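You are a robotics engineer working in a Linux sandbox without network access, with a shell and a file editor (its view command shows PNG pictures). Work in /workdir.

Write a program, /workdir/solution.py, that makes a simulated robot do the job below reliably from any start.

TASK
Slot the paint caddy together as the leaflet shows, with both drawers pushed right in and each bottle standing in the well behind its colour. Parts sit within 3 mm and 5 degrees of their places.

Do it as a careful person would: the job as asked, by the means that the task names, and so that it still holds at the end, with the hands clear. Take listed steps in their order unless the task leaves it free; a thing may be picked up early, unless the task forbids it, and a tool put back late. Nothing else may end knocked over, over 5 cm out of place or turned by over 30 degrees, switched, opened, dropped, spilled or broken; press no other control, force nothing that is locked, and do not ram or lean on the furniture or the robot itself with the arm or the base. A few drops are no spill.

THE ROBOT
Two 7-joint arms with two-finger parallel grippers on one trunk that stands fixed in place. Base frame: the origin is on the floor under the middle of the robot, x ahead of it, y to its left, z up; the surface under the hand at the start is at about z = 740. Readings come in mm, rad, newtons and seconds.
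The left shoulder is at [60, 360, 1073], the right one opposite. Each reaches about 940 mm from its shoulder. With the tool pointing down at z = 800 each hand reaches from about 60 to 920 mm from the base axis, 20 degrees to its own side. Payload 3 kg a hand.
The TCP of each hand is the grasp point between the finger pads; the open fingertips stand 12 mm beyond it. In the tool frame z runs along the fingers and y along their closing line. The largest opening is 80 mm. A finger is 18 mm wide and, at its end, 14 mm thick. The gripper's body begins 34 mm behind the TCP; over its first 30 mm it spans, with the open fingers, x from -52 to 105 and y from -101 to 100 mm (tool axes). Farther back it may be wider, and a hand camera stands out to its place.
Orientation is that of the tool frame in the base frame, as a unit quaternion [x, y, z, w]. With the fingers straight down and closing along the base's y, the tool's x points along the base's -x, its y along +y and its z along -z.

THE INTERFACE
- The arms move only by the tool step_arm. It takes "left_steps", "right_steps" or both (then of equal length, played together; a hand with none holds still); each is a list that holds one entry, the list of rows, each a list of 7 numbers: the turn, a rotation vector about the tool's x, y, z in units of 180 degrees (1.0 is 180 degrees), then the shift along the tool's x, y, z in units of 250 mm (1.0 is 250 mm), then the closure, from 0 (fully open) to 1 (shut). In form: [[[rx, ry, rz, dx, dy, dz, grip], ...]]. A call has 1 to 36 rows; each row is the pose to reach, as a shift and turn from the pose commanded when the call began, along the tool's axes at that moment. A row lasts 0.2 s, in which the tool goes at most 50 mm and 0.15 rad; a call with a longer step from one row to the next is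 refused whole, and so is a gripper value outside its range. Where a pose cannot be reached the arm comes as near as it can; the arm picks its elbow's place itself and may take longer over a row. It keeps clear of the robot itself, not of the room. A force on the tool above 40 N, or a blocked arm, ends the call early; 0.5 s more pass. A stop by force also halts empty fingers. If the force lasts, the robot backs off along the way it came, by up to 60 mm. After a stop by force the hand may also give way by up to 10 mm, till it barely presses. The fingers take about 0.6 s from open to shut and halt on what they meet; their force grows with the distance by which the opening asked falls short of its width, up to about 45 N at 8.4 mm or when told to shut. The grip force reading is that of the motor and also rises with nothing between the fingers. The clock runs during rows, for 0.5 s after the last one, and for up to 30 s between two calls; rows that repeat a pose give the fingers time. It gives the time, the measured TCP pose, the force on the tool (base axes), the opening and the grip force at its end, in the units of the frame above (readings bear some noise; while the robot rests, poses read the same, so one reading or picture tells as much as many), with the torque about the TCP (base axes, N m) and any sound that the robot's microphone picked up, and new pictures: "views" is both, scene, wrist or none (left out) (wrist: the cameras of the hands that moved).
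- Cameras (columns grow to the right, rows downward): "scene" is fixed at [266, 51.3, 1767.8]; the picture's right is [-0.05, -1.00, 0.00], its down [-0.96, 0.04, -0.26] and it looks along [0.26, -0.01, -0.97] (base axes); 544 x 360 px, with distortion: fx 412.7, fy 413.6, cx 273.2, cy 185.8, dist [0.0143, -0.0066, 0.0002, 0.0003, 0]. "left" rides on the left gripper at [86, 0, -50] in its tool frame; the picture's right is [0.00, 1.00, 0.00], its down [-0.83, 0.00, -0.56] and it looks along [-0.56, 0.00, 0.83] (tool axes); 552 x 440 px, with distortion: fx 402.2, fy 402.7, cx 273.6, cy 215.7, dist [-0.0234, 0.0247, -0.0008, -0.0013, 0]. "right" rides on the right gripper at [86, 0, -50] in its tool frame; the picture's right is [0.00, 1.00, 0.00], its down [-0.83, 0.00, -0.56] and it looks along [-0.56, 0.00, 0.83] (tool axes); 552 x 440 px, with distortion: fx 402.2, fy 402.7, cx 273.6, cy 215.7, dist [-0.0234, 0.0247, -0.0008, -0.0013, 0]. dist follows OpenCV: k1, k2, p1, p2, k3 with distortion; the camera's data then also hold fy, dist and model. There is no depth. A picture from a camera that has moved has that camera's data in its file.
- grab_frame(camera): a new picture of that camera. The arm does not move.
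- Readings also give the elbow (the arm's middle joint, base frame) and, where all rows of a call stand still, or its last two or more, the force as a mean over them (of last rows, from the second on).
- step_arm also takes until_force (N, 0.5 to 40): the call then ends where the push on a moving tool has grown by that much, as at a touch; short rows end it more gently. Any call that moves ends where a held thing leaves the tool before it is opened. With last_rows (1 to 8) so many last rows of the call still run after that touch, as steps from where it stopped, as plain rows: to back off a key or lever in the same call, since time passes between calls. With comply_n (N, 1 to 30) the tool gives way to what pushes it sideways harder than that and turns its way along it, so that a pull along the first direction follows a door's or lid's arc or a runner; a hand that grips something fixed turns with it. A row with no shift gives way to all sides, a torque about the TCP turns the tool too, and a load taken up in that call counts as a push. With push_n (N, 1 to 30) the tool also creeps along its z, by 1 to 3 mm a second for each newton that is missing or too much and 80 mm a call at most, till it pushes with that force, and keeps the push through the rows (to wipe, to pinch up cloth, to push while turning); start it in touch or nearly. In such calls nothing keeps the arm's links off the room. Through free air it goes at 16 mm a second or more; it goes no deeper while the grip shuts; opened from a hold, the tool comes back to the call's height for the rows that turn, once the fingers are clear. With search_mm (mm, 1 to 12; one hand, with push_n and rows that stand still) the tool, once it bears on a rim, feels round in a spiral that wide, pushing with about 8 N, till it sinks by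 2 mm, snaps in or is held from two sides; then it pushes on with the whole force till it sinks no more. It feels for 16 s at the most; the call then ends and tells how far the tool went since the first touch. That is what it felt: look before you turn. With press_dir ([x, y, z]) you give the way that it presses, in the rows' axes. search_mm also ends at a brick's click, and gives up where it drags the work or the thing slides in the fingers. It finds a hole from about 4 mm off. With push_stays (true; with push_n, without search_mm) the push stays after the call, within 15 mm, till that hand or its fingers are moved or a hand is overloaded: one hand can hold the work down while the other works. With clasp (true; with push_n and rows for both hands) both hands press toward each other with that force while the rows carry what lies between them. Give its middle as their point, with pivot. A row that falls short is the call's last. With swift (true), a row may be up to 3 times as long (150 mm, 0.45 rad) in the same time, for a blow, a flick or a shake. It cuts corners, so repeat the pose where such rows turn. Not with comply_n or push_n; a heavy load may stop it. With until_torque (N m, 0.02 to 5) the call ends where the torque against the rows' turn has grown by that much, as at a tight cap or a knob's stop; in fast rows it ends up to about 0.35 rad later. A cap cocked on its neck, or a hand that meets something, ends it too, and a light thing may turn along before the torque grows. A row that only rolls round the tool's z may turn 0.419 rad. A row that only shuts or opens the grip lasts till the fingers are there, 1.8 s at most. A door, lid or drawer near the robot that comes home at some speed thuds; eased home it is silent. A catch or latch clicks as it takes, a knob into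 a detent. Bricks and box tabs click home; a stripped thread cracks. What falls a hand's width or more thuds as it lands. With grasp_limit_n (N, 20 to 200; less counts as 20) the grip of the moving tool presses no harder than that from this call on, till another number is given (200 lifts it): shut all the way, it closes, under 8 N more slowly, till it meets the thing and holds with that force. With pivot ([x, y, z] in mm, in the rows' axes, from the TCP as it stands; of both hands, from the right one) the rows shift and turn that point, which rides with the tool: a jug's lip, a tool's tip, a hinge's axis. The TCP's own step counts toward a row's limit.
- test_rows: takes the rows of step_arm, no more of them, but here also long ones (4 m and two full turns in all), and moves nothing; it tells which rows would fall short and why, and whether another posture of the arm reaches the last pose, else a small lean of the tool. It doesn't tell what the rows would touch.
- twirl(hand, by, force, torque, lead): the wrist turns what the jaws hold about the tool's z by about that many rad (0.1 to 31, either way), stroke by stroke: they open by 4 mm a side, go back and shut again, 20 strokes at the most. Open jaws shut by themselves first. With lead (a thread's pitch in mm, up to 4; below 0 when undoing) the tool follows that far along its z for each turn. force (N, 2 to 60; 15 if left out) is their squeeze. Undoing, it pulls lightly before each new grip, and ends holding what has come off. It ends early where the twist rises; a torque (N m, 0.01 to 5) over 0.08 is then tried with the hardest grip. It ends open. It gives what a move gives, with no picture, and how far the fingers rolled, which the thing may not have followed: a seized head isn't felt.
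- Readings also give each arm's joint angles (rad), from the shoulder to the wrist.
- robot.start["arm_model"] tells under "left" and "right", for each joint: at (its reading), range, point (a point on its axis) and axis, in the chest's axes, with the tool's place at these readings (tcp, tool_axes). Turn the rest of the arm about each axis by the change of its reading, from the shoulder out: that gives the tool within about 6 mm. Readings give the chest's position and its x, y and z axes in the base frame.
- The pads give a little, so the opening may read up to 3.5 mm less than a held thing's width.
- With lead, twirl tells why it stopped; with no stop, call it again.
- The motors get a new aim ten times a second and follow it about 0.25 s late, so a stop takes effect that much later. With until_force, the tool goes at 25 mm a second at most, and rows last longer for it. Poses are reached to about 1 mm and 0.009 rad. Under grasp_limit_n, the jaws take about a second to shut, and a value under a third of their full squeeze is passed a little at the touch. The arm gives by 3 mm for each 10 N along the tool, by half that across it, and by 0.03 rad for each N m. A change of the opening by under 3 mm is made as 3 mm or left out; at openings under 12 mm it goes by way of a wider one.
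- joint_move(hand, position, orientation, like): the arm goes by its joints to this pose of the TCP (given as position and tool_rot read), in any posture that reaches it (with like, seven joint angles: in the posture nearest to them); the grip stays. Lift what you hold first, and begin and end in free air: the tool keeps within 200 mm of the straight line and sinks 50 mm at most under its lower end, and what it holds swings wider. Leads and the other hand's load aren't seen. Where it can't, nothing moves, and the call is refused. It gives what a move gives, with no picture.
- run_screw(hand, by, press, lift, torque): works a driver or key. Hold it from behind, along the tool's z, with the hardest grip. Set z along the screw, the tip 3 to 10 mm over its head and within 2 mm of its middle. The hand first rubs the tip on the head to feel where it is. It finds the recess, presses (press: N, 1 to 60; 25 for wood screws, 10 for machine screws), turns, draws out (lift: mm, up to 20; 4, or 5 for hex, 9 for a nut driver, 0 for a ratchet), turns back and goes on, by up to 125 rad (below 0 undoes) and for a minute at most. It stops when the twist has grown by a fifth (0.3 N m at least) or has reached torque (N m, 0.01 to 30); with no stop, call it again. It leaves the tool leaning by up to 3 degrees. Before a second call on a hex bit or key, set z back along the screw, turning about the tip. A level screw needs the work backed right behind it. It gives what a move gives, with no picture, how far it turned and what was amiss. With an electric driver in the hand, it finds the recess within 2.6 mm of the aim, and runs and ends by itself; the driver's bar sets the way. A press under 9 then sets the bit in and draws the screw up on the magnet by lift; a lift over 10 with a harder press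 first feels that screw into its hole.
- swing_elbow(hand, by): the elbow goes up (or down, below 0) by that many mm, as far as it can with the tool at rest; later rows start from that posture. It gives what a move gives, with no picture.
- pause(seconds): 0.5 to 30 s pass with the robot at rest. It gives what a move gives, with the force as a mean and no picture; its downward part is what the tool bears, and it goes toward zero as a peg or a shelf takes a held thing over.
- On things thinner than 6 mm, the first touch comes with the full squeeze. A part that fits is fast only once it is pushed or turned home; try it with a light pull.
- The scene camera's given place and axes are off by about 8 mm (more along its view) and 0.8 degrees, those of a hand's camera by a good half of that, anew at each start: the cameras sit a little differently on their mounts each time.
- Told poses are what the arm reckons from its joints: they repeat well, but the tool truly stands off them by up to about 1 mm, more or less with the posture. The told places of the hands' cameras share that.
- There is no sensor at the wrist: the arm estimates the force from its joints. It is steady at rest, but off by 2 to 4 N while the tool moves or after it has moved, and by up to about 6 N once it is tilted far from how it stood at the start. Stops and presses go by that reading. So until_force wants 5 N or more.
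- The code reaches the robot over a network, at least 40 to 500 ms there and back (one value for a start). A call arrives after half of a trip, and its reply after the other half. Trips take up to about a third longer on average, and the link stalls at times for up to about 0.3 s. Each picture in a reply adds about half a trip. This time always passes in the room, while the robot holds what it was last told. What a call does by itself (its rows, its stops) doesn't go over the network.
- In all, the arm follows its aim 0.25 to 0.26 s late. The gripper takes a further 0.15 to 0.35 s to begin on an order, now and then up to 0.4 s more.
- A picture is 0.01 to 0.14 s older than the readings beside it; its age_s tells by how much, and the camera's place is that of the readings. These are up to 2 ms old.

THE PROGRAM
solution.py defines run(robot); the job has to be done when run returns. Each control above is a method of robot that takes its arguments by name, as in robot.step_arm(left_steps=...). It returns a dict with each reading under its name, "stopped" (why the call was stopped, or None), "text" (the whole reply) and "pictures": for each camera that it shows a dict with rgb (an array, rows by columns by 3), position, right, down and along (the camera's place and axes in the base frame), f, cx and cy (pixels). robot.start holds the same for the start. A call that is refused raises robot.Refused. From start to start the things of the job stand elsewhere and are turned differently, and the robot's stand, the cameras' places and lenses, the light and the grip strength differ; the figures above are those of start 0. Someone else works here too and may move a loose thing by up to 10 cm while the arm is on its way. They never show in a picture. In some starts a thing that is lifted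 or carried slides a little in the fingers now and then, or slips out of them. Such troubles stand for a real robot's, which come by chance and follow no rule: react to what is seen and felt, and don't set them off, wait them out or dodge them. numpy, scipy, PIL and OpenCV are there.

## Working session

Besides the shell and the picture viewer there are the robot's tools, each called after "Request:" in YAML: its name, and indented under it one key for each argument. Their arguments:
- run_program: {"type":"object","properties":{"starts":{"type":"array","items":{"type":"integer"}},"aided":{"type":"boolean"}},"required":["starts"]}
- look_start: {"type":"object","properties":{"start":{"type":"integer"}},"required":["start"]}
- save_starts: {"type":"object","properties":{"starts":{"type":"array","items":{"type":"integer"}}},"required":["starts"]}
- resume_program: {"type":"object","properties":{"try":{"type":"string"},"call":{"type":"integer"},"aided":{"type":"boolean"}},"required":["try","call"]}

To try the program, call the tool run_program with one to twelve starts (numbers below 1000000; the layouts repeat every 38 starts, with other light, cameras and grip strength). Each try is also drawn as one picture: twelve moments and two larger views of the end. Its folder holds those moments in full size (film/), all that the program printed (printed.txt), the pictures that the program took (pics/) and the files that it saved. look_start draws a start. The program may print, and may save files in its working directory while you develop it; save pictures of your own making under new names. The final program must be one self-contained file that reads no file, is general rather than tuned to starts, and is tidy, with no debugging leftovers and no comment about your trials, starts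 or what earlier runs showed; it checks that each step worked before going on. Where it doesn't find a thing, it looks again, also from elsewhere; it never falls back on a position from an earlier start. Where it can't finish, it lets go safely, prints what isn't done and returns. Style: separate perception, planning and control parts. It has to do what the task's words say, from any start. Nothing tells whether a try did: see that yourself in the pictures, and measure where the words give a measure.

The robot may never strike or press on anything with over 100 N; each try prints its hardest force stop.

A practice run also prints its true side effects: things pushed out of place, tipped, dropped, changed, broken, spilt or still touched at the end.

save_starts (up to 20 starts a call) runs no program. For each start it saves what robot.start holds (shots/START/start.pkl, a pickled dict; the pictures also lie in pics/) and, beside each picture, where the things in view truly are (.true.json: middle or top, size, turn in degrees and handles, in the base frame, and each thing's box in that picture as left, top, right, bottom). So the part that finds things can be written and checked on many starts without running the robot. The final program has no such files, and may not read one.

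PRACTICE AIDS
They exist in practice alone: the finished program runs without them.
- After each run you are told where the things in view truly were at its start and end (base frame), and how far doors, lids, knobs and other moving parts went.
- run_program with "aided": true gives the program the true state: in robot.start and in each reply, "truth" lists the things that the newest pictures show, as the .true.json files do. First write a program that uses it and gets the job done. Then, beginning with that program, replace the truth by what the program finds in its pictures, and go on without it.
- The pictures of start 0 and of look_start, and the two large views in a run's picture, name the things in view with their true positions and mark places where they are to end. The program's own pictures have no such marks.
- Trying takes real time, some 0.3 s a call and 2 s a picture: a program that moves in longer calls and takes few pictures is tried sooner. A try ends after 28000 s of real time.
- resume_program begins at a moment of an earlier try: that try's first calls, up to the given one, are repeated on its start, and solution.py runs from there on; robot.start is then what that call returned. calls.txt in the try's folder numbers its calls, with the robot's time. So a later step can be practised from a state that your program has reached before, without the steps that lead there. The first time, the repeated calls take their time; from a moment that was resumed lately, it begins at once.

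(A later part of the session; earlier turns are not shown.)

Request:
run_program:
  starts: [21,22,23,24,25,26,27,28]
  aided: true

```text
start 21: the program ran to its end; ended at 526 s after 268 calls; force stops 0; side effects: none; picture: runs/036_start21/film.png
truly, at the start (base frame, mm): slotted caddy base middle [586.0, 3.0, 748.0], turned 31.0 degrees; short upright panel middle [555.0, 242.0, 778.0], turned -111.0 degrees; short upright panel middle [595.0, 227.0, 778.0], turned -111.0 degrees; short upright panel middle [634.0, 212.0, 778.0], turned -111.0 degrees; long back panel middle [673.0, 196.0, 778.0], turned -111.0 degrees; caddy top middle [774.0, -256.0, 751.0], turned -100.0 degrees; small caddy drawer middle [518.0, -175.0, 761.0], turned -83.0 degrees; small caddy drawer middle [655.0, -159.0, 761.0], turned 16.0 degrees; sealed red wash middle [746.0, -127.0, 779.0], turned -156.0 degrees; sealed green wash middle [835.0, 8.0, 779.0], turned 169.0 degrees; sealed blue wash middle [832.0, -58.0, 779.0], turned 69.0 degrees; panel holder middle [614.0, 219.0, 748.0], turned -111.0 degrees; pink mould half middle [630.0, 460.0, 749.0], turned -97.0 degrees; clamp bar middle [730.0, 425.0, 745.0], turned -87.0 degrees; sealed casting stone tub middle [1000.0, 305.0, 813.0], turned -98.0 degrees
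truly, at the end (base frame, mm): slotted caddy base middle [586.0, 19.0, 748.0], turned -88.0 degrees; short upright panel middle [581.0, 85.0, 778.0], turned 2.0 degrees; long back panel middle [620.0, 20.0, 778.0], turned -88.0 degrees; caddy top middle [587.0, 19.0, 812.0], turned -88.0 degrees; small caddy drawer middle [582.0, 52.0, 777.0], turned -88.0 degrees; small caddy drawer middle [584.0, -13.0, 777.0], turned -88.0 degrees; sealed red wash middle [582.0, 57.0, 848.0], turned -62.0 degrees; sealed green wash middle [583.0, 19.0, 848.0], turned 100.0 degrees; sealed blue wash middle [585.0, -18.0, 848.0], turned 25.0 degrees; model barrel middle [525.0, -665.0, 752.0], turned -90.0 degrees; pink mould half middle [630.0, 460.0, 749.0], turned -97.0 degrees; figurine middle [615.0, -655.0, 753.0], turned -75.0 degrees
The caddy is put together.

start 22: the program ran to its end; ended at 536 s after 330 calls; force stops 0; side effects: none; picture: runs/036_start22/film.png
truly, at the start (base frame, mm): slotted caddy base middle [753.0, -116.0, 748.0], turned -157.0 degrees; short upright panel middle [686.0, 111.0, 778.0], turned -74.0 degrees; short upright panel middle [727.0, 122.0, 778.0], turned -74.0 degrees; short upright panel middle [767.0, 133.0, 778.0], turned -74.0 degrees; long back panel middle [808.0, 145.0, 778.0], turned -74.0 degrees; caddy top middle [791.0, -335.0, 751.0], turned -100.0 degrees; small caddy drawer middle [669.0, -251.0, 761.0], turned -82.0 degrees; small caddy drawer middle [539.0, -326.0, 761.0], turned -95.0 degrees; sealed red wash middle [456.0, -178.0, 779.0], turned 147.0 degrees; sealed green wash middle [585.0, 2.0, 779.0], turned -49.0 degrees; sealed blue wash middle [856.0, -219.0, 779.0], turned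 -170.0 degrees; panel holder middle [747.0, 128.0, 748.0], turned -74.0 degrees; clamp bar middle [730.0, 375.0, 745.0], turned -87.0 degrees; pink mould half middle [630.0, 410.0, 749.0], turned -97.0 degrees; sealed casting stone tub middle [1000.0, 255.0, 813.0], turned -98.0 degrees; paint caddy leaflet middle [979.0, -80.0, 873.0], turned -90.0 degrees
truly, at the end (base frame, mm): slotted caddy base middle [664.0, -81.0, 748.0], turned -121.0 degrees; short upright panel middle [694.0, -22.0, 778.0], turned -31.0 degrees; short upright panel middle [627.0, -136.0, 778.0], turned -30.0 degrees; long back panel middle [693.0, -98.0, 778.0], turned -121.0 degrees; caddy top middle [665.0, -81.0, 812.0], turned -121.0 degrees; sealed red wash middle [682.0, -46.0, 849.0], turned -154.0 degrees; sealed green wash middle [661.0, -79.0, 849.0], turned -163.0 degrees; sealed blue wash middle [643.0, -112.0, 849.0], turned 156.0 degrees; pink mould half middle [630.0, 410.0, 749.0], turned -97.0 degrees; model barrel middle [525.0, -715.0, 752.0], turned -90.0 degrees; mould clamp base middle [675.0, 590.0, 774.0], turned -90.0 degrees
The caddy is put together.

start 23: the program ran to its end; ended at 499 s after 306 calls; force stops 0; side effects: none; picture: runs/036_start23/film.png
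truly, at the start (base frame, mm): slotted caddy base middle [700.0, -83.0, 748.0], turned -92.0 degrees; short upright panel middle [571.0, 89.0, 778.0], turned -56.0 degrees; short upright panel middle [605.0, 112.0, 778.0], turned -56.0 degrees; short upright panel middle [640.0, 136.0, 778.0], turned -56.0 degrees; long back panel middle [675.0, 159.0, 778.0], turned -56.0 degrees; caddy top middle [785.0, -310.0, 751.0], turned 90.0 degrees; small caddy drawer middle [549.0, -218.0, 761.0], turned -127.0 degrees; small caddy drawer middle [644.0, -338.0, 761.0], turned -141.0 degrees; sealed red wash middle [845.0, -143.0, 779.0], turned 93.0 degrees; sealed green wash middle [609.0, -17.0, 779.0], turned 133.0 degrees; sealed blue wash middle [643.0, -213.0, 779.0], turned -23.0 degrees; panel holder middle [623.0, 124.0, 748.0], turned -56.0 degrees; pink mould half middle [630.0, 410.0, 749.0], turned -97.0 degrees; clamp bar middle [730.0, 375.0, 745.0], turned -87.0 degrees; sealed casting stone tub middle [1000.0, 255.0, 813.0], turned -98.0 degrees
truly, at the end (base frame, mm): slotted caddy base middle [485.0, -61.0, 748.0], turned -105.0 degrees; short upright panel middle [498.0, 4.0, 778.0], turned -15.0 degrees; short upright panel middle [464.0, -123.0, 778.0], turned -15.0 degrees; long back panel middle [517.0, -70.0, 778.0], turned -105.0 degrees; caddy top middle [485.0, -61.0, 812.0], turned -105.0 degrees; sealed red wash middle [491.0, -23.0, 849.0], turned -51.0 degrees; sealed green wash middle [481.0, -60.0, 849.0], turned 170.0 degrees; sealed blue wash middle [472.0, -97.0, 849.0], turned -66.0 degrees; pink mould half middle [630.0, 410.0, 749.0], turned -97.0 degrees; model barrel middle [525.0, -715.0, 752.0], turned -90.0 degrees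; mould clamp base middle [675.0, 590.0, 774.0], turned -90.0 degrees
top: the top has been moved
The caddy is put together.

start 24: the program ran to its end; ended at 512 s after 300 calls; force stops 0; side effects: none; picture: runs/036_start24/film.png
truly, at the start (base frame, mm): slotted caddy base middle [542.0, -57.0, 748.0], turned -17.0 degrees; short upright panel middle [566.0, 101.0, 778.0], turned -53.0 degrees; short upright panel middle [600.0, 126.0, 778.0], turned -53.0 degrees; short upright panel middle [633.0, 152.0, 778.0], turned -53.0 degrees; long back panel middle [667.0, 177.0, 778.0], turned -53.0 degrees; caddy top middle [760.0, -162.0, 751.0], turned -85.0 degrees; small caddy drawer middle [575.0, -199.0, 761.0], turned -95.0 degrees; small caddy drawer middle [584.0, -294.0, 761.0], turned 41.0 degrees; sealed red wash middle [725.0, -287.0, 779.0], turned 152.0 degrees; sealed green wash middle [794.0, 65.0, 779.0], turned -5.0 degrees; sealed blue wash middle [704.0, -32.0, 779.0], turned 140.0 degrees; panel holder middle [617.0, 139.0, 748.0], turned -53.0 degrees; pink mould half middle [630.0, 410.0, 749.0], turned -97.0 degrees; clamp bar middle [730.0, 375.0, 745.0], turned -87.0 degrees; paint caddy leaflet middle [953.0, -59.0, 873.0], turned -90.0 degrees
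truly, at the end (base frame, mm): slotted caddy base middle [504.0, -39.0, 748.0], turned -89.0 degrees; short upright panel middle [499.0, 27.0, 778.0], turned 1.0 degrees; long back panel middle [537.0, -38.0, 778.0], turned -89.0 degrees; caddy top middle [504.0, -38.0, 812.0], turned -89.0 degrees; small caddy drawer middle [500.0, -6.0, 777.0], turned -89.0 degrees; sealed red wash middle [499.0, 0.0, 849.0], turned -115.0 degrees; sealed green wash middle [501.0, -39.0, 849.0], turned -69.0 degrees; sealed blue wash middle [501.0, -76.0, 849.0], turned 97.0 degrees; pink mould half middle [630.0, 410.0, 749.0], turned -97.0 degrees; model barrel middle [525.0, -715.0, 752.0], turned -90.0 degrees
The caddy is put together.

start 25: the program ran to its end; ended at 477 s after 286 calls; force stops 0; side effects: none; picture: runs/036_start25/film.png
truly, at the start (base frame, mm): slotted caddy base middle [659.0, 57.0, 748.0], turned -19.0 degrees; short upright panel middle [630.0, 214.0, 778.0], turned -79.0 degrees; short upright panel middle [671.0, 222.0, 778.0], turned -79.0 degrees; short upright panel middle [713.0, 230.0, 778.0], turned -79.0 degrees; long back panel middle [754.0, 239.0, 778.0], turned -79.0 degrees; caddy top middle [749.0, -196.0, 751.0], turned 161.0 degrees; small caddy drawer middle [567.0, -114.0, 761.0], turned 158.0 degrees; small caddy drawer middle [716.0, -345.0, 761.0], turned -126.0 degrees; sealed red wash middle [784.0, -60.0, 779.0], turned -94.0 degrees; sealed green wash middle [847.0, 137.0, 779.0], turned -127.0 degrees; sealed blue wash middle [557.0, 167.0, 779.0], turned -127.0 degrees; pink mould half middle [630.0, 460.0, 749.0], turned -97.0 degrees; panel holder middle [692.0, 226.0, 748.0],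 turned -79.0 degrees; clamp bar middle [730.0, 425.0, 745.0], turned -87.0 degrees; mould clamp base middle [675.0, 640.0, 774.0], turned -90.0 degrees
truly, at the end (base frame, mm): slotted caddy base middle [543.0, 40.0, 748.0], turned -89.0 degrees; short upright panel middle [540.0, -26.0, 778.0], turned 2.0 degrees; long back panel middle [576.0, 40.0, 778.0], turned -89.0 degrees; caddy top middle [543.0, 40.0, 811.0], turned -89.0 degrees; small caddy drawer middle [540.0, 7.0, 777.0], turned -89.0 degrees; small caddy drawer middle [539.0, 72.0, 777.0], turned -89.0 degrees; sealed red wash middle [539.0, 78.0, 848.0], turned 163.0 degrees; sealed green wash middle [539.0, 40.0, 848.0], turned 156.0 degrees; sealed blue wash middle [540.0, 2.0, 848.0], turned -113.0 degrees; model barrel middle [525.0, -665.0, 752.0], turned -90.0 degrees; pink mould half middle [630.0, 460.0, 749.0], turned -97.0 degrees; figurine middle [615.0, -655.0, 753.0], turned -75.0 degrees
second drawer: the drawer has been moved
The caddy is put together.

start 26: the program ran to its end; ended at 462 s after 279 calls; force stops 0; side effects: none; picture: runs/036_start26/film.png
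truly, at the start (base frame, mm): slotted caddy base middle [656.0, 112.0, 748.0], turned -76.0 degrees; short upright panel middle [536.0, 305.0, 778.0], turned -93.0 degrees; short upright panel middle [578.0, 303.0, 778.0], turned -93.0 degrees; short upright panel middle [619.0, 301.0, 778.0], turned -93.0 degrees; long back panel middle [661.0, 299.0, 778.0], turned -93.0 degrees; caddy top middle [734.0, -150.0, 751.0], turned -95.0 degrees; small caddy drawer middle [514.0, -28.0, 761.0], turned -93.0 degrees; small caddy drawer middle [605.0, -206.0, 761.0], turned 119.0 degrees; sealed red wash middle [443.0, 57.0, 779.0], turned 71.0 degrees; sealed green wash middle [764.0, 141.0, 779.0], turned -165.0 degrees; sealed blue wash middle [534.0, 62.0, 779.0], turned -173.0 degrees; panel holder middle [598.0, 302.0, 748.0], turned -93.0 degrees; pink mould half middle [580.0, 560.0, 749.0], turned -97.0 degrees; clamp bar middle [680.0, 525.0, 745.0], turned -87.0 degrees
truly, at the end (base frame, mm): slotted caddy base middle [644.0, 121.0, 748.0], turned -89.0 degrees; short upright panel middle [641.0, 121.0, 778.0], turned 2.0 degrees; short upright panel middle [642.0, 55.0, 778.0], turned 1.0 degrees; short upright panel middle [639.0, 186.0, 778.0], turned 1.0 degrees; long back panel middle [678.0, 121.0, 778.0], turned -89.0 degrees; caddy top middle [645.0, 121.0, 811.0], turned -89.0 degrees; small caddy drawer middle [641.0, 153.0, 777.0], turned -89.0 degrees; small caddy drawer middle [642.0, 88.0, 777.0], turned -88.0 degrees; sealed red wash middle [640.0, 158.0, 848.0], turned -17.0 degrees; sealed green wash middle [641.0, 121.0, 848.0], turned 65.0 degrees; sealed blue wash middle [642.0, 82.0, 848.0], turned 98.0 degrees; model barrel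 middle [475.0, -565.0, 752.0], turned -90.0 degrees; figurine middle [565.0, -555.0, 753.0], turned -75.0 degrees; brown box left front ear middle [464.0, -664.0, 741.0], turned to -0.0 degrees (shut 90.0, open 0.0); brown box left side middle [551.0, -664.0, 741.0], turned to -0.0 degrees (shut 90.0, open 0.0); model altar middle [655.0, -560.0, 750.0], turned -99.0 degrees
truly, parts that move: brown box left front ear turns from 90 (shut) to 0 (open) degrees: -0 at the start, -0 to -0 on the way, -0 at the end; brown box left side turns from 90 (shut) to 0 (open) degrees: -0 at the start, -0 to -0 on the way, -0 at the end; brown box inner wall turns from 90 (shut) to 0 (open) degrees: -0 at the start, -0 to -0 on the way, -0 at the end; brown box wall top turns from 90 (shut) to 0 (open) degrees: -0 at the start, -0 to -0 on the way, -0 at the end; brown box front wall turns from 90 (shut) to 0 (open) degrees: -0 at the start, -0 to -0 on the way, -0 at the end
The caddy is put together.

start 27: the program ran to its end; ended at 577 s after 283 calls; force stops 0; side effects: none; picture: runs/036_start27/film.png
truly, at the start (base frame, mm): slotted caddy base middle [514.0, 60.0, 748.0], turned 180.0 degrees; short upright panel middle [554.0, 266.0, 778.0], turned -100.0 degrees; short upright panel middle [595.0, 259.0, 778.0], turned -100.0 degrees; short upright panel middle [637.0, 251.0, 778.0], turned -100.0 degrees; long back panel middle [678.0, 244.0, 778.0], turned -100.0 degrees; caddy top middle [724.0, -234.0, 751.0], turned 75.0 degrees; small caddy drawer middle [708.0, 25.0, 761.0], turned -121.0 degrees; small caddy drawer middle [577.0, -150.0, 761.0], turned -106.0 degrees; sealed red wash middle [652.0, 96.0, 779.0], turned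 -84.0 degrees; sealed green wash middle [784.0, 181.0, 779.0], turned 36.0 degrees; sealed blue wash middle [475.0, 209.0, 779.0], turned 58.0 degrees; panel holder middle [616.0, 255.0, 748.0], turned -100.0 degrees; pink mould half middle [580.0, 560.0, 749.0], turned -97.0 degrees; clamp bar middle [680.0, 525.0, 745.0], turned -87.0 degrees
truly, at the end (base frame, mm): slotted caddy base middle [522.0, 60.0, 748.0], turned -75.0 degrees; short upright panel middle [519.0, 59.0, 778.0], turned 16.0 degrees; short upright panel middle [536.0, -5.0, 778.0], turned 16.0 degrees; short upright panel middle [501.0, 122.0, 778.0], turned 15.0 degrees; long back panel middle [554.0, 68.0, 778.0], turned -75.0 degrees; caddy top middle [523.0, 60.0, 811.0], turned -75.0 degrees; small caddy drawer middle [528.0, 27.0, 777.0], turned -75.0 degrees; small caddy drawer middle [510.0, 90.0, 777.0], turned -75.0 degrees; sealed red wash middle [509.0, 95.0, 848.0], turned 156.0 degrees; sealed green wash middle [519.0, 58.0, 848.0], turned -34.0 degrees; sealed blue wash middle [529.0, 21.0, 848.0], turned 86.0 degrees; model barrel middle [475.0, -565.0, 752.0], turned -90.0 degrees; figurine middle [565.0, -555.0, 753.0], turned -75.0 degrees; pink mould half middle [580.0, 560.0, 749.0], turned -97.0 degrees; brown box left front ear middle [464.0, -665.0, 741.0], turned to -0.0 degrees (shut 90.0, open 0.0); brown box left side middle [551.0, -664.0, 741.0], turned to -0.0 degrees (shut 90.0, open 0.0)
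truly, parts that move: brown box left front ear turns from 90 (shut) to 0 (open) degrees: -0 at the start, -0 to -0 on the way, -0 at the end; brown box left side turns from 90 (shut) to 0 (open) degrees: -0 at the start, -0 to -0 on the way, -0 at the end
The caddy is put together.

start 28: the program ran to its end; ended at 555 s after 278 calls; force stops 0; side effects: none; picture: runs/036_start28/film.png
truly, at the start (base frame, mm): slotted caddy base middle [577.0, 23.0, 748.0], turned 119.0 degrees; short upright panel middle [707.0, 143.0, 778.0], turned -90.0 degrees; short upright panel middle [749.0, 143.0, 778.0], turned -90.0 degrees; short upright panel middle [791.0, 143.0, 778.0], turned -90.0 degrees; long back panel middle [833.0, 143.0, 778.0], turned -90.0 degrees; caddy top middle [761.0, -49.0, 751.0], turned 68.0 degrees; small caddy drawer middle [566.0, -163.0, 761.0], turned 87.0 degrees; small caddy drawer middle [720.0, -199.0, 761.0], turned -90.0 degrees; sealed red wash middle [778.0, -326.0, 779.0], turned 6.0 degrees; sealed green wash middle [560.0, 182.0, 779.0], turned -6.0 degrees; sealed blue wash middle [615.0, -307.0, 779.0], turned -176.0 degrees; panel holder middle [770.0, 143.0, 748.0], turned -90.0 degrees; pink mould half middle [630.0, 460.0, 749.0], turned -97.0 degrees; clamp bar middle [730.0, 425.0, 745.0], turned -87.0 degrees
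truly, at the end (base frame, mm): slotted caddy base middle [565.0, 19.0, 748.0], turned -91.0 degrees; short upright panel middle [560.0, -47.0, 778.0], turned 0.0 degrees; short upright panel middle [562.0, 85.0, 778.0], turned -1.0 degrees; long back panel middle [598.0, 19.0, 778.0], turned -91.0 degrees; caddy top middle [565.0, 19.0, 812.0], turned -91.0 degrees; sealed red wash middle [563.0, 57.0, 849.0], turned 103.0 degrees; sealed green wash middle [561.0, 18.0, 848.0], turned 21.0 degrees; sealed blue wash middle [560.0, -19.0, 848.0], turned 154.0 degrees; model barrel middle [525.0, -665.0, 752.0], turned -90.0 degrees; pink mould half middle [630.0, 460.0, 749.0], turned -97.0 degrees; figurine middle [615.0, -655.0, 753.0], turned -75.0 degrees
truly, parts that move: brown box left back ear turns from 90 (shut) to 0 (open) degrees: 0 at the start, 0 to 0 on the way, 0 at the end
The caddy is put together.
```

```bash
cd /workdir && python dev/st.py 036 && grep "leant\|hardest" runs/036*/*/log.txt runs/036*/log.txt 2>/dev/null | head -20; wc -l src/*.py; ls runs | tail
```

```text
036_start21 J1 1.0 J3 1.1 swing 4 jm 5 picks 10 hover 10 lineup 10 feel 8 dr 4 conf F/N 0 0 reach 0 front [-37.5, -37.1]
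036_start22 J1 0.6 J3 0.7 swing 13 jm 4 picks 12 hover 13 lineup 14 feel 11 dr 4 conf F/N 0 0 reach 0 front [-37.0, -37.2]
036_start23 J1 0.7 J3 1.2 swing 20 jm 6 picks 12 hover 10 lineup 10 feel 8 dr 4 conf F/N 0 0 reach 0 front [-37.6, -37.5]
     150 236.8 SETBACK fit_part>fetch>pick>grip the top has been moved
036_start24 J1 0.7 J3 0.7 swing 7 jm 5 picks 11 hover 11 lineup 12 feel 9 dr 4 conf F/N 0 0 reach 0 front [-37.9, -37.6]
036_start25 J1 1.2 J3 0.8 swing 9 jm 4 picks 11 hover 10 lineup 11 feel 8 dr 4 conf F/N 0 0 reach 0 front [-36.4, -36.9]
     180 298.2 SETBACK fetch>park>pick>grip the drawer has been moved
036_start26 J1 1.0 J3 0.7 swing 10 jm 3 picks 11 hover 10 lineup 10 feel 8 dr 4 conf F/N 0 0 reach 0 front [-37.2, -37.2]
036_start27 J1 0.8 J3 0.9 swing 6 jm 3 picks 11 hover 10 lineup 10 feel 8 dr 4 conf F/N 0 0 reach 0 front [-37.2, -37.2]
036_start28 J1 0.8 J3 0.9 swing 12 jm 5 picks 10 hover 11 lineup 11 feel 9 dr 4 conf F/N 0 0 reach 0 front [-37.6, -37.8]
   105 src/a_head.py
   240 src/b_parts.py
   235 src/c_vision.py
   300 src/d_detect.py
   234 src/e_world.py
   562 src/f_plan.py
   154 src/g_control.py
   664 src/h_job.py
  2494 total
035_start20
035_start32
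036_start21
036_start22
036_start23
036_start24
036_start25
036_start26
036_start27
036_start28
```

Request:
run_program:
  starts: [29,30,31,32,33,34,35,36,37,19]
  aided: true

```text
start 29: the program ran to its end; ended at 582 s after 278 calls; force stops 0; side effects: none; picture: runs/037_start29/film.png
truly, at the start (base frame, mm): slotted caddy base middle [623.0, 95.0, 748.0], turned 98.0 degrees; short upright panel middle [561.0, 286.0, 778.0], turned -67.0 degrees; short upright panel middle [600.0, 303.0, 778.0], turned -67.0 degrees; short upright panel middle [639.0, 319.0, 778.0], turned -67.0 degrees; long back panel middle [677.0, 335.0, 778.0], turned -67.0 degrees; caddy top middle [745.0, -123.0, 751.0], turned 83.0 degrees; small caddy drawer middle [589.0, -70.0, 761.0], turned -106.0 degrees; small caddy drawer middle [483.0, -141.0, 761.0], turned 16.0 degrees; sealed red wash middle [478.0, -26.0, 779.0], turned 86.0 degrees; sealed green wash middle [478.0, 58.0, 779.0], turned -12.0 degrees; sealed blue wash middle [774.0, 294.0, 779.0], turned -32.0 degrees; panel holder middle [619.0, 311.0, 748.0], turned -67.0 degrees; pink mould half middle [580.0, 560.0, 749.0], turned -97.0 degrees; paint caddy leaflet middle [922.0, 52.0, 873.0], turned -89.0 degrees; clamp bar middle [680.0, 525.0, 745.0], turned -87.0 degrees
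truly, at the end (base frame, mm): slotted caddy base middle [683.0, 79.0, 748.0], turned -92.0 degrees; short upright panel middle [680.0, 79.0, 778.0], turned -1.0 degrees; short upright panel middle [682.0, 145.0, 778.0], turned -2.0 degrees; short upright panel middle [678.0, 14.0, 778.0], turned -2.0 degrees; long back panel middle [717.0, 78.0, 778.0], turned -92.0 degrees; caddy top middle [684.0, 79.0, 811.0], turned -92.0 degrees; small caddy drawer middle [681.0, 113.0, 777.0], turned -92.0 degrees; small caddy drawer middle [679.0, 47.0, 777.0], turned -91.0 degrees; sealed red wash middle [681.0, 116.0, 848.0], turned -5.0 degrees; sealed green wash middle [680.0, 78.0, 848.0], turned -136.0 degrees; sealed blue wash middle [679.0, 40.0, 848.0], turned -119.0 degrees; model barrel middle [475.0, -565.0, 752.0], turned -90.0 degrees; figurine middle [565.0, -555.0, 753.0], turned -75.0 degrees; pink mould half middle [580.0, 560.0, 749.0], turned -97.0 degrees; brown box left front ear middle [464.0, -664.0, 741.0], turned to -0.0 degrees (shut 90.0, open 0.0); brown box left side middle [551.0, -664.0, 741.0], turned to -0.0 degrees (shut 90.0, open 0.0)
truly, parts that move: brown box left back ear turns from 90 (shut) to 0 (open) degrees: 0 at the start, 0 to 0 on the way, 0 at the end; brown box left lid wing turns from 90 (shut) to 0 (open) degrees: 0 at the start, 0 to 0 on the way, 0 at the end; brown box left front ear turns from 90 (shut) to 0 (open) degrees: -0 at the start, -0 to -0 on the way, -0 at the end; brown box left side turns from 90 (shut) to 0 (open) degrees: -0 at the start, -0 to -0 on the way, -0 at the end
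The caddy is put together.

start 30: the program ran to its end; ended at 606 s after 336 calls; force stops 0; side effects: none; picture: runs/037_start30/film.png
truly, at the start (base frame, mm): slotted caddy base middle [698.0, -124.0, 748.0], turned 18.0 degrees; short upright panel middle [532.0, 169.0, 778.0], turned -125.0 degrees; short upright panel middle [566.0, 145.0, 778.0], turned -125.0 degrees; short upright panel middle [601.0, 121.0, 778.0], turned -125.0 degrees; long back panel middle [635.0, 98.0, 778.0], turned -125.0 degrees; caddy top middle [738.0, -295.0, 751.0], turned 115.0 degrees; small caddy drawer middle [558.0, -223.0, 761.0], turned 158.0 degrees; small caddy drawer middle [588.0, -362.0, 761.0], turned -155.0 degrees; sealed red wash middle [565.0, -107.0, 779.0], turned 76.0 degrees; sealed green wash middle [506.0, -93.0, 779.0], turned 50.0 degrees; sealed blue wash middle [784.0, 9.0, 779.0], turned -103.0 degrees; panel holder middle [583.0, 133.0, 748.0], turned -125.0 degrees; clamp bar middle [680.0, 375.0, 745.0], turned -87.0 degrees; pink mould half middle [580.0, 410.0, 749.0], turned -97.0 degrees; sealed casting stone tub middle [950.0, 255.0, 813.0], turned -98.0 degrees
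truly, at the end (base frame, mm): slotted caddy base middle [584.0, -81.0, 748.0], turned -105.0 degrees; short upright panel middle [581.0, -80.0, 778.0], turned 166.0 degrees; short upright panel middle [597.0, -16.0, 778.0], turned -15.0 degrees; short upright panel middle [564.0, -144.0, 778.0], turned 166.0 degrees; long back panel middle [617.0, -90.0, 778.0], turned -105.0 degrees; caddy top middle [585.0, -81.0, 812.0], turned -105.0 degrees; small caddy drawer middle [573.0, -112.0, 777.0], turned -105.0 degrees; small caddy drawer middle [590.0, -49.0, 777.0], turned -105.0 degrees; sealed red wash middle [591.0, -44.0, 848.0], turned -37.0 degrees; sealed green wash middle [582.0, -80.0, 848.0], turned 128.0 degrees; sealed blue wash middle [571.0, -117.0, 848.0], turned -6.0 degrees; pink mould half middle [580.0, 410.0, 749.0], turned -97.0 degrees; model barrel middle [475.0, -715.0, 752.0], turned -90.0 degrees; mould clamp base middle [625.0, 590.0, 774.0], turned -90.0 degrees; figurine middle [565.0, -705.0, 753.0], turned -75.0 degrees; clamp bar middle [680.0, 375.0, 745.0], turned -87.0 degrees
The caddy is put together.

start 31: the program ran to its end; ended at 669 s after 379 calls; force stops 0; side effects: none; picture: runs/037_start31/film.png
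truly, at the start (base frame, mm): slotted caddy base middle [549.0, -7.0, 748.0], turned -142.0 degrees; short upright panel middle [623.0, 241.0, 778.0], turned -104.0 degrees; short upright panel middle [664.0, 231.0, 778.0], turned -104.0 degrees; short upright panel middle [705.0, 221.0, 778.0], turned -104.0 degrees; long back panel middle [746.0, 211.0, 778.0], turned -104.0 degrees; caddy top middle [775.0, 11.0, 751.0], turned 103.0 degrees; small caddy drawer middle [683.0, -126.0, 761.0], turned -172.0 degrees; small caddy drawer middle [622.0, -274.0, 761.0], turned 64.0 degrees; sealed red wash middle [665.0, -32.0, 779.0], turned 90.0 degrees; sealed green wash middle [816.0, 167.0, 779.0], turned 171.0 degrees; sealed blue wash middle [496.0, 113.0, 779.0], turned 74.0 degrees; panel holder middle [684.0, 226.0, 748.0], turned -104.0 degrees; pink mould half middle [630.0, 460.0, 749.0], turned -97.0 degrees; clamp bar middle [730.0, 425.0, 745.0], turned -87.0 degrees
truly, at the end (base frame, mm): slotted caddy base middle [504.0, -20.0, 748.0], turned -91.0 degrees; short upright panel middle [500.0, -20.0, 778.0], turned -2.0 degrees; short upright panel middle [499.0, -86.0, 778.0], turned -1.0 degrees; short upright panel middle [502.0, 46.0, 778.0], turned -1.0 degrees; long back panel middle [538.0, -21.0, 778.0], turned -91.0 degrees; caddy top middle [505.0, -20.0, 812.0], turned -91.0 degrees; small caddy drawer middle [501.0, -53.0, 777.0], turned -91.0 degrees; small caddy drawer middle [502.0, 13.0, 777.0], turned -91.0 degrees; sealed red wash middle [502.0, 17.0, 849.0], turned -3.0 degrees; sealed green wash middle [502.0, -20.0, 849.0], turned 95.0 degrees; sealed blue wash middle [500.0, -59.0, 849.0], turned 89.0 degrees; model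 barrel middle [525.0, -665.0, 752.0], turned -90.0 degrees; pink mould half middle [630.0, 460.0, 749.0], turned -97.0 degrees; figurine middle [615.0, -655.0, 753.0], turned -75.0 degrees
third short panel: the short panel has slipped out of the fingers
third short panel: no short panel is ready to be taken
top: the top has slipped out of the fingers
The caddy is put together.

start 32: the program ran to its end; ended at 632 s after 339 calls; force stops 0; side effects: none; picture: runs/037_start32/film.png
truly, at the start (base frame, mm): slotted caddy base middle [755.0, -87.0, 748.0], turned -14.0 degrees; short upright panel middle [536.0, 126.0, 778.0], turned -70.0 degrees; short upright panel middle [575.0, 140.0, 778.0], turned -70.0 degrees; short upright panel middle [615.0, 155.0, 778.0], turned -70.0 degrees; long back panel middle [654.0, 169.0, 778.0], turned -70.0 degrees; caddy top middle [421.0, -228.0, 751.0], turned 94.0 degrees; small caddy drawer middle [771.0, -283.0, 761.0], turned 134.0 degrees; small caddy drawer middle [607.0, -263.0, 761.0], turned -86.0 degrees; sealed red wash middle [740.0, 43.0, 779.0], turned -138.0 degrees; sealed green wash middle [572.0, -70.0, 779.0], turned 103.0 degrees; sealed blue wash middle [936.0, -319.0, 779.0], turned 152.0 degrees; panel holder middle [595.0, 148.0, 748.0], turned -70.0 degrees; pink mould half middle [630.0, 410.0, 749.0], turned -97.0 degrees; clamp bar middle [730.0, 375.0, 745.0], turned -87.0 degrees
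truly, at the end (base frame, mm): slotted caddy base middle [663.0, -81.0, 748.0], turned -88.0 degrees; short upright panel middle [660.0, -81.0, 778.0], turned -178.0 degrees; short upright panel middle [658.0, -15.0, 778.0], turned 2.0 degrees; short upright panel middle [662.0, -147.0, 778.0], turned -178.0 degrees; long back panel middle [697.0, -80.0, 778.0], turned -88.0 degrees; caddy top middle [664.0, -81.0, 812.0], turned -88.0 degrees; small caddy drawer middle [661.0, -114.0, 777.0], turned -88.0 degrees; small caddy drawer middle [659.0, -48.0, 777.0], turned -88.0 degrees; sealed red wash middle [660.0, -43.0, 848.0], turned 130.0 degrees; sealed green wash middle [660.0, -81.0, 848.0], turned -153.0 degrees; sealed blue wash middle [661.0, -120.0, 848.0], turned 123.0 degrees; pink mould half middle [630.0, 410.0, 749.0], turned -97.0 degrees; model barrel middle [525.0, -715.0, 752.0], turned -90.0 degrees
The caddy is put together.

start 33: the program ran to its end; ended at 861 s after 387 calls; force stops 0; side effects: none; picture: runs/037_start33/film.png
truly, at the start (base frame, mm): slotted caddy base middle [735.0, -76.0, 748.0], turned -92.0 degrees; short upright panel middle [673.0, 137.0, 778.0], turned -58.0 degrees; short upright panel middle [708.0, 160.0, 778.0], turned -58.0 degrees; short upright panel middle [744.0, 182.0, 778.0], turned -58.0 degrees; long back panel middle [779.0, 205.0, 778.0], turned -58.0 degrees; caddy top middle [820.0, -302.0, 751.0], turned -93.0 degrees; small caddy drawer middle [711.0, -210.0, 761.0], turned 71.0 degrees; small caddy drawer middle [722.0, -385.0, 761.0], turned 87.0 degrees; sealed red wash middle [834.0, -148.0, 779.0], turned 16.0 degrees; sealed green wash middle [706.0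, -307.0, 779.0], turned 129.0 degrees; sealed blue wash middle [572.0, -54.0, 779.0], turned 145.0 degrees; panel holder middle [726.0, 171.0, 748.0], turned -58.0 degrees; pink mould half middle [680.0, 410.0, 749.0], turned -97.0 degrees; clamp bar middle [780.0, 375.0, 745.0], turned -87.0 degrees
truly, at the end (base frame, mm): slotted caddy base middle [545.0, 122.0, 748.0], turned -60.0 degrees; short upright panel middle [541.0, 120.0, 778.0], turned 30.0 degrees; short upright panel middle [508.0, 177.0, 778.0], turned 30.0 degrees; short upright panel middle [575.0, 63.0, 778.0], turned 30.0 degrees; long back panel middle [573.0, 139.0, 778.0], turned -60.0 degrees; caddy top middle [545.0, 122.0, 811.0], turned -60.0 degrees; small caddy drawer middle [559.0, 92.0, 777.0], turned -60.0 degrees; small caddy drawer middle [525.0, 149.0, 777.0], turned -60.0 degrees; sealed red wash middle [523.0, 153.0, 848.0], turned 175.0 degrees; sealed green wash middle [542.0, 121.0, 848.0], turned -114.0 degrees; sealed blue wash middle [561.0, 88.0, 848.0], turned 70.0 degrees; pink mould half middle [680.0, 410.0, 749.0], turned -97.0 degrees; model barrel middle [575.0, -715.0, 752.0], turned -90.0 degrees
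red bottle: the red bottle has slipped out of the fingers
red bottle: the red bottle has slipped out of the fingers
The caddy is put together.

start 34: the program ran to its end; ended at 447 s after 266 calls; force stops 0; side effects: none; picture: runs/037_start34/film.png
truly, at the start (base frame, mm): slotted caddy base middle [568.0, -42.0, 748.0], turned -13.0 degrees; short upright panel middle [503.0, 208.0, 778.0], turned -106.0 degrees; short upright panel middle [543.0, 196.0, 778.0], turned -106.0 degrees; short upright panel middle [583.0, 184.0, 778.0], turned -106.0 degrees; long back panel middle [624.0, 173.0, 778.0], turned -106.0 degrees; caddy top middle [768.0, -244.0, 751.0], turned -93.0 degrees; small caddy drawer middle [504.0, -183.0, 761.0], turned -67.0 degrees; small caddy drawer middle [627.0, -273.0, 761.0], turned 36.0 degrees; sealed red wash middle [779.0, 17.0, 779.0], turned -64.0 degrees; sealed green wash middle [703.0, 199.0, 779.0], turned -87.0 degrees; sealed blue wash middle [643.0, 65.0, 779.0], turned -166.0 degrees; panel holder middle [563.0, 190.0, 748.0], turned -106.0 degrees; pink mould half middle [580.0, 460.0, 749.0], turned -97.0 degrees; clamp bar middle [680.0, 425.0, 745.0], turned -87.0 degrees; sealed casting stone tub middle [950.0, 305.0, 813.0], turned -98.0 degrees; mould clamp base middle [625.0, 640.0, 774.0], turned -90.0 degrees
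truly, at the end (base frame, mm): slotted caddy base middle [504.0, 0.0, 748.0], turned -89.0 degrees; short upright panel middle [501.0, 0.0, 778.0], turned -178.0 degrees; short upright panel middle [499.0, 65.0, 778.0], turned 2.0 degrees; short upright panel middle [502.0, -66.0, 778.0], turned 2.0 degrees; long back panel middle [538.0, 1.0, 778.0], turned -89.0 degrees; caddy top middle [505.0, 0.0, 812.0], turned -89.0 degrees; small caddy drawer middle [502.0, -33.0, 777.0], turned -89.0 degrees; small caddy drawer middle [501.0, 33.0, 777.0], turned -88.0 degrees; sealed red wash middle [501.0, 38.0, 849.0], turned -122.0 degrees; sealed green wash middle [501.0, -1.0, 849.0], turned -176.0 degrees; sealed blue wash middle [503.0, -39.0, 849.0], turned 167.0 degrees; pink mould half middle [580.0, 460.0, 749.0], turned -97.0 degrees; model barrel middle [475.0, -665.0, 752.0], turned -90.0 degrees; figurine middle [565.0, -655.0, 753.0], turned -75.0 degrees; mould clamp base middle [625.0, 640.0, 774.0], turned -90.0 degrees; clamp bar middle [680.0, 425.0, 745.0], turned -87.0 degrees
truly, parts that move: brown box left front ear turns from 90 (shut) to 0 (open) degrees: -0 at the start, -0 to -0 on the way, -0 at the end
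The caddy is put together.

start 35: the program ran to its end; ended at 559 s after 328 calls; force stops 0; side effects: none; picture: runs/037_start35/film.png
truly, at the start (base frame, mm): slotted caddy base middle [774.0, -47.0, 748.0], turned -66.0 degrees; short upright panel middle [717.0, 137.0, 778.0], turned -72.0 degrees; short upright panel middle [757.0, 150.0, 778.0], turned -72.0 degrees; short upright panel middle [797.0, 163.0, 778.0], turned -72.0 degrees; long back panel middle [837.0, 175.0, 778.0], turned -72.0 degrees; caddy top middle [891.0, -233.0, 751.0], turned -76.0 degrees; small caddy drawer middle [651.0, -201.0, 761.0], turned -78.0 degrees; small caddy drawer middle [718.0, -328.0, 761.0], turned -11.0 degrees; sealed red wash middle [654.0, -39.0, 779.0], turned 97.0 degrees; sealed green wash middle [616.0, -133.0, 779.0], turned 9.0 degrees; sealed blue wash middle [629.0, 14.0, 779.0], turned 87.0 degrees; panel holder middle [777.0, 156.0, 748.0], turned -72.0 degrees
truly, at the end (base frame, mm): slotted caddy base middle [666.0, -24.0, 748.0], turned -119.0 degrees; short upright panel middle [694.0, 35.0, 778.0], turned -29.0 degrees; short upright panel middle [663.0, -23.0, 778.0], turned -28.0 degrees; short upright panel middle [631.0, -80.0, 778.0], turned -28.0 degrees; long back panel middle [695.0, -41.0, 778.0], turned -119.0 degrees; caddy top middle [666.0, -25.0, 811.0], turned -119.0 degrees; small caddy drawer middle [679.0, 6.0, 777.0], turned -119.0 degrees; small caddy drawer middle [647.0, -52.0, 777.0], turned -119.0 degrees; sealed red wash middle [681.0, 11.0, 848.0], turned 85.0 degrees; sealed green wash middle [663.0, -22.0, 848.0], turned 10.0 degrees; sealed blue wash middle [644.0, -56.0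, 848.0], turned -21.0 degrees; model barrel middle [625.0, -665.0, 752.0], turned -90.0 degrees
truly, parts that move: brown box left front ear turns from 90 (shut) to 0 (open) degrees: -0 at the start, -0 to -0 on the way, -0 at the end; brown box left side turns from 90 (shut) to 0 (open) degrees: -0 at the start, -0 to -0 on the way, -0 at the end
The caddy is put together.

start 36: the program ran to its end; ended at 473 s after 282 calls; force stops 0; side effects: none; picture: runs/037_start36/film.png
truly, at the start (base frame, mm): slotted caddy base middle [677.0, 24.0, 748.0], turned 178.0 degrees; short upright panel middle [557.0, 251.0, 778.0], turned -98.0 degrees; short upright panel middle [598.0, 245.0, 778.0], turned -98.0 degrees; short upright panel middle [640.0, 239.0, 778.0], turned -98.0 degrees; long back panel middle [681.0, 233.0, 778.0], turned -98.0 degrees; caddy top middle [776.0, -206.0, 751.0], turned -71.0 degrees; small caddy drawer middle [638.0, -136.0, 761.0], turned 39.0 degrees; small caddy drawer middle [564.0, -258.0, 761.0], turned -87.0 degrees; sealed red wash middle [736.0, -54.0, 779.0], turned -151.0 degrees; sealed green wash middle [716.0, 109.0, 779.0], turned 159.0 degrees; sealed blue wash middle [539.0, -37.0, 779.0], turned 116.0 degrees; panel holder middle [619.0, 242.0, 748.0], turned -98.0 degrees; pink mould half middle [630.0, 510.0, 749.0], turned -97.0 degrees; clamp bar middle [730.0, 475.0, 745.0], turned -87.0 degrees
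truly, at the end (base frame, mm): slotted caddy base middle [486.0, 80.0, 748.0], turned -76.0 degrees; short upright panel middle [467.0, 143.0, 778.0], turned 14.0 degrees; short upright panel middle [499.0, 15.0, 778.0], turned 15.0 degrees; long back panel middle [519.0, 88.0, 778.0], turned -76.0 degrees; caddy top middle [487.0, 80.0, 812.0], turned -76.0 degrees; small caddy drawer middle [475.0, 111.0, 777.0], turned -76.0 degrees; small caddy drawer middle [491.0, 47.0, 777.0], turned -76.0 degrees; sealed red wash middle [474.0, 117.0, 849.0], turned -42.0 degrees; sealed green wash middle [483.0, 79.0, 849.0], turned 83.0 degrees; sealed blue wash middle [493.0, 42.0, 849.0], turned -20.0 degrees; model barrel middle [525.0, -615.0, 752.0], turned -90.0 degrees; pink mould half middle [630.0, 510.0, 749.0], turned -97.0 degrees; figurine middle [615.0, -605.0, 753.0], turned -75.0 degrees; brown box left front ear middle [514.0, -714.0, 741.0], turned to -0.0 degrees (shut 90.0, open 0.0)
truly, parts that move: brown box left front ear turns from 90 (shut) to 0 (open) degrees: -0 at the start, -0 to -0 on the way, -0 at the end
The caddy is put together.

start 37: the program ran to its end; ended at 520 s after 323 calls; force stops 0; side effects: none; picture: runs/037_start37/film.png
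truly, at the start (base frame, mm): slotted caddy base middle [741.0, -104.0, 748.0], turned -79.0 degrees; short upright panel middle [496.0, 96.0, 778.0], turned -79.0 degrees; short upright panel middle [538.0, 103.0, 778.0], turned -79.0 degrees; short upright panel middle [579.0, 111.0, 778.0], turned -79.0 degrees; long back panel middle [620.0, 119.0, 778.0], turned -79.0 degrees; caddy top middle [725.0, -293.0, 751.0], turned 92.0 degrees; small caddy drawer middle [479.0, -255.0, 761.0], turned -72.0 degrees; small caddy drawer middle [588.0, -321.0, 761.0], turned 90.0 degrees; sealed red wash middle [464.0, -161.0, 779.0], turned 142.0 degrees; sealed green wash middle [537.0, -79.0, 779.0], turned -20.0 degrees; sealed blue wash middle [553.0, -209.0, 779.0], turned 148.0 degrees; panel holder middle [558.0, 107.0, 748.0], turned -79.0 degrees; clamp bar middle [680.0, 325.0, 745.0], turned -87.0 degrees; pink mould half middle [580.0, 360.0, 749.0], turned -97.0 degrees; sealed casting stone tub middle [950.0, 205.0, 813.0], turned -98.0 degrees; mould clamp base middle [625.0, 540.0, 774.0], turned -90.0 degrees
truly, at the end (base frame, mm): slotted caddy base middle [666.0, -98.0, 748.0], turned -89.0 degrees; short upright panel middle [662.0, -98.0, 778.0], turned -178.0 degrees; short upright panel middle [661.0, -32.0, 778.0], turned 1.0 degrees; long back panel middle [699.0, -97.0, 778.0], turned -89.0 degrees; caddy top middle [666.0, -98.0, 812.0], turned -89.0 degrees; small caddy drawer middle [663.0, -131.0, 777.0], turned -89.0 degrees; small caddy drawer middle [662.0, -65.0, 777.0], turned -89.0 degrees; sealed red wash middle [464.0, -161.0, 779.0], turned 142.0 degrees; sealed green wash middle [401.0, -50.0, 779.0], turned -20.0 degrees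; sealed blue wash middle [476.0, -375.0, 779.0], turned 151.0 degrees; pink mould half middle [580.0, 360.0, 749.0], turned -97.0 degrees; mould clamp base middle [625.0, 540.0, 774.0], turned -90.0 degrees; blue mould half middle [580.0, 710.0, 749.0], turned -85.0 degrees
second drawer: the right hand did not get where it was sent
blue bottle: the right hand did not get where it was sent
blue bottle: the right hand did not get where it was sent
blue bottle: the right hand did not get where it was sent
blue bottle: the right hand did not get where it was sent
blue bottle: the right hand did not get where it was sent
blue bottle: the right hand did not get where it was sent
blue bottle: the right hand did not get where it was sent
blue bottle: the right hand did not get where it was sent
withdrawing: the right hand did not get where it was sent
Not done: blue bottle, green bottle, red bottle, last check

start 19: the program ran to its end; ended at 514 s after 313 calls; force stops 0; side effects: none; picture: runs/037_start19/film.png
truly, at the start (base frame, mm): slotted caddy base middle [700.0, -13.0, 748.0], turned -120.0 degrees; short upright panel middle [552.0, 228.0, 778.0], turned -95.0 degrees; short upright panel middle [594.0, 224.0, 778.0], turned -95.0 degrees; short upright panel middle [636.0, 220.0, 778.0], turned -95.0 degrees; long back panel middle [678.0, 216.0, 778.0], turned -95.0 degrees; caddy top middle [739.0, -313.0, 751.0], turned 102.0 degrees; small caddy drawer middle [548.0, -186.0, 761.0], turned -168.0 degrees; small caddy drawer middle [565.0, -279.0, 761.0], turned -70.0 degrees; sealed red wash middle [748.0, 124.0, 779.0], turned 172.0 degrees; sealed green wash middle [577.0, -67.0, 779.0], turned -131.0 degrees; sealed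 blue wash middle [800.0, -138.0, 779.0], turned -73.0 degrees; panel holder middle [615.0, 222.0, 748.0], turned -95.0 degrees; pink mould half middle [580.0, 460.0, 749.0], turned -97.0 degrees; clamp bar middle [680.0, 425.0, 745.0], turned -87.0 degrees; paint caddy leaflet middle [929.0, -30.0, 873.0], turned -90.0 degrees; sealed casting stone tub middle [950.0, 305.0, 813.0], turned -98.0 degrees
truly, at the end (base frame, mm): slotted caddy base middle [464.0, 104.0, 748.0], turned -45.0 degrees; short upright panel middle [462.0, 102.0, 778.0], turned 44.0 degrees; short upright panel middle [509.0, 55.0, 778.0], turned -135.0 degrees; short upright panel middle [415.0, 148.0, 778.0], turned 45.0 degrees; caddy top middle [465.0, 105.0, 811.0], turned -45.0 degrees; small caddy drawer middle [439.0, 125.0, 777.0], turned -45.0 degrees; small caddy drawer middle [486.0, 79.0, 777.0], turned -45.0 degrees; sealed red wash middle [436.0, 128.0, 848.0], turned 127.0 degrees; sealed green wash middle [462.0, 103.0, 848.0], turned -176.0 degrees; sealed blue wash middle [489.0, 75.0, 848.0], turned -88.0 degrees; pink mould half middle [580.0, 460.0, 749.0], turned -97.0 degrees; model barrel middle [475.0, -665.0, 752.0], turned -90.0 degrees; figurine middle [565.0, -655.0, 753.0], turned -75.0 degrees; mould clamp base middle [625.0, 640.0, 774.0], turned -90.0 degrees; clamp bar middle [680.0, 425.0, 745.0], turned -87.0 degrees; brown box left front ear middle [464.0, -764.0, 741.0], turned to -0.0 degrees (shut 90.0, open 0.0)
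truly, parts that move: brown box left front ear turns from 90 (shut) to 0 (open) degrees: -0 at the start, -0 to -0 on the way, -0 at the end
The caddy is put together.
```

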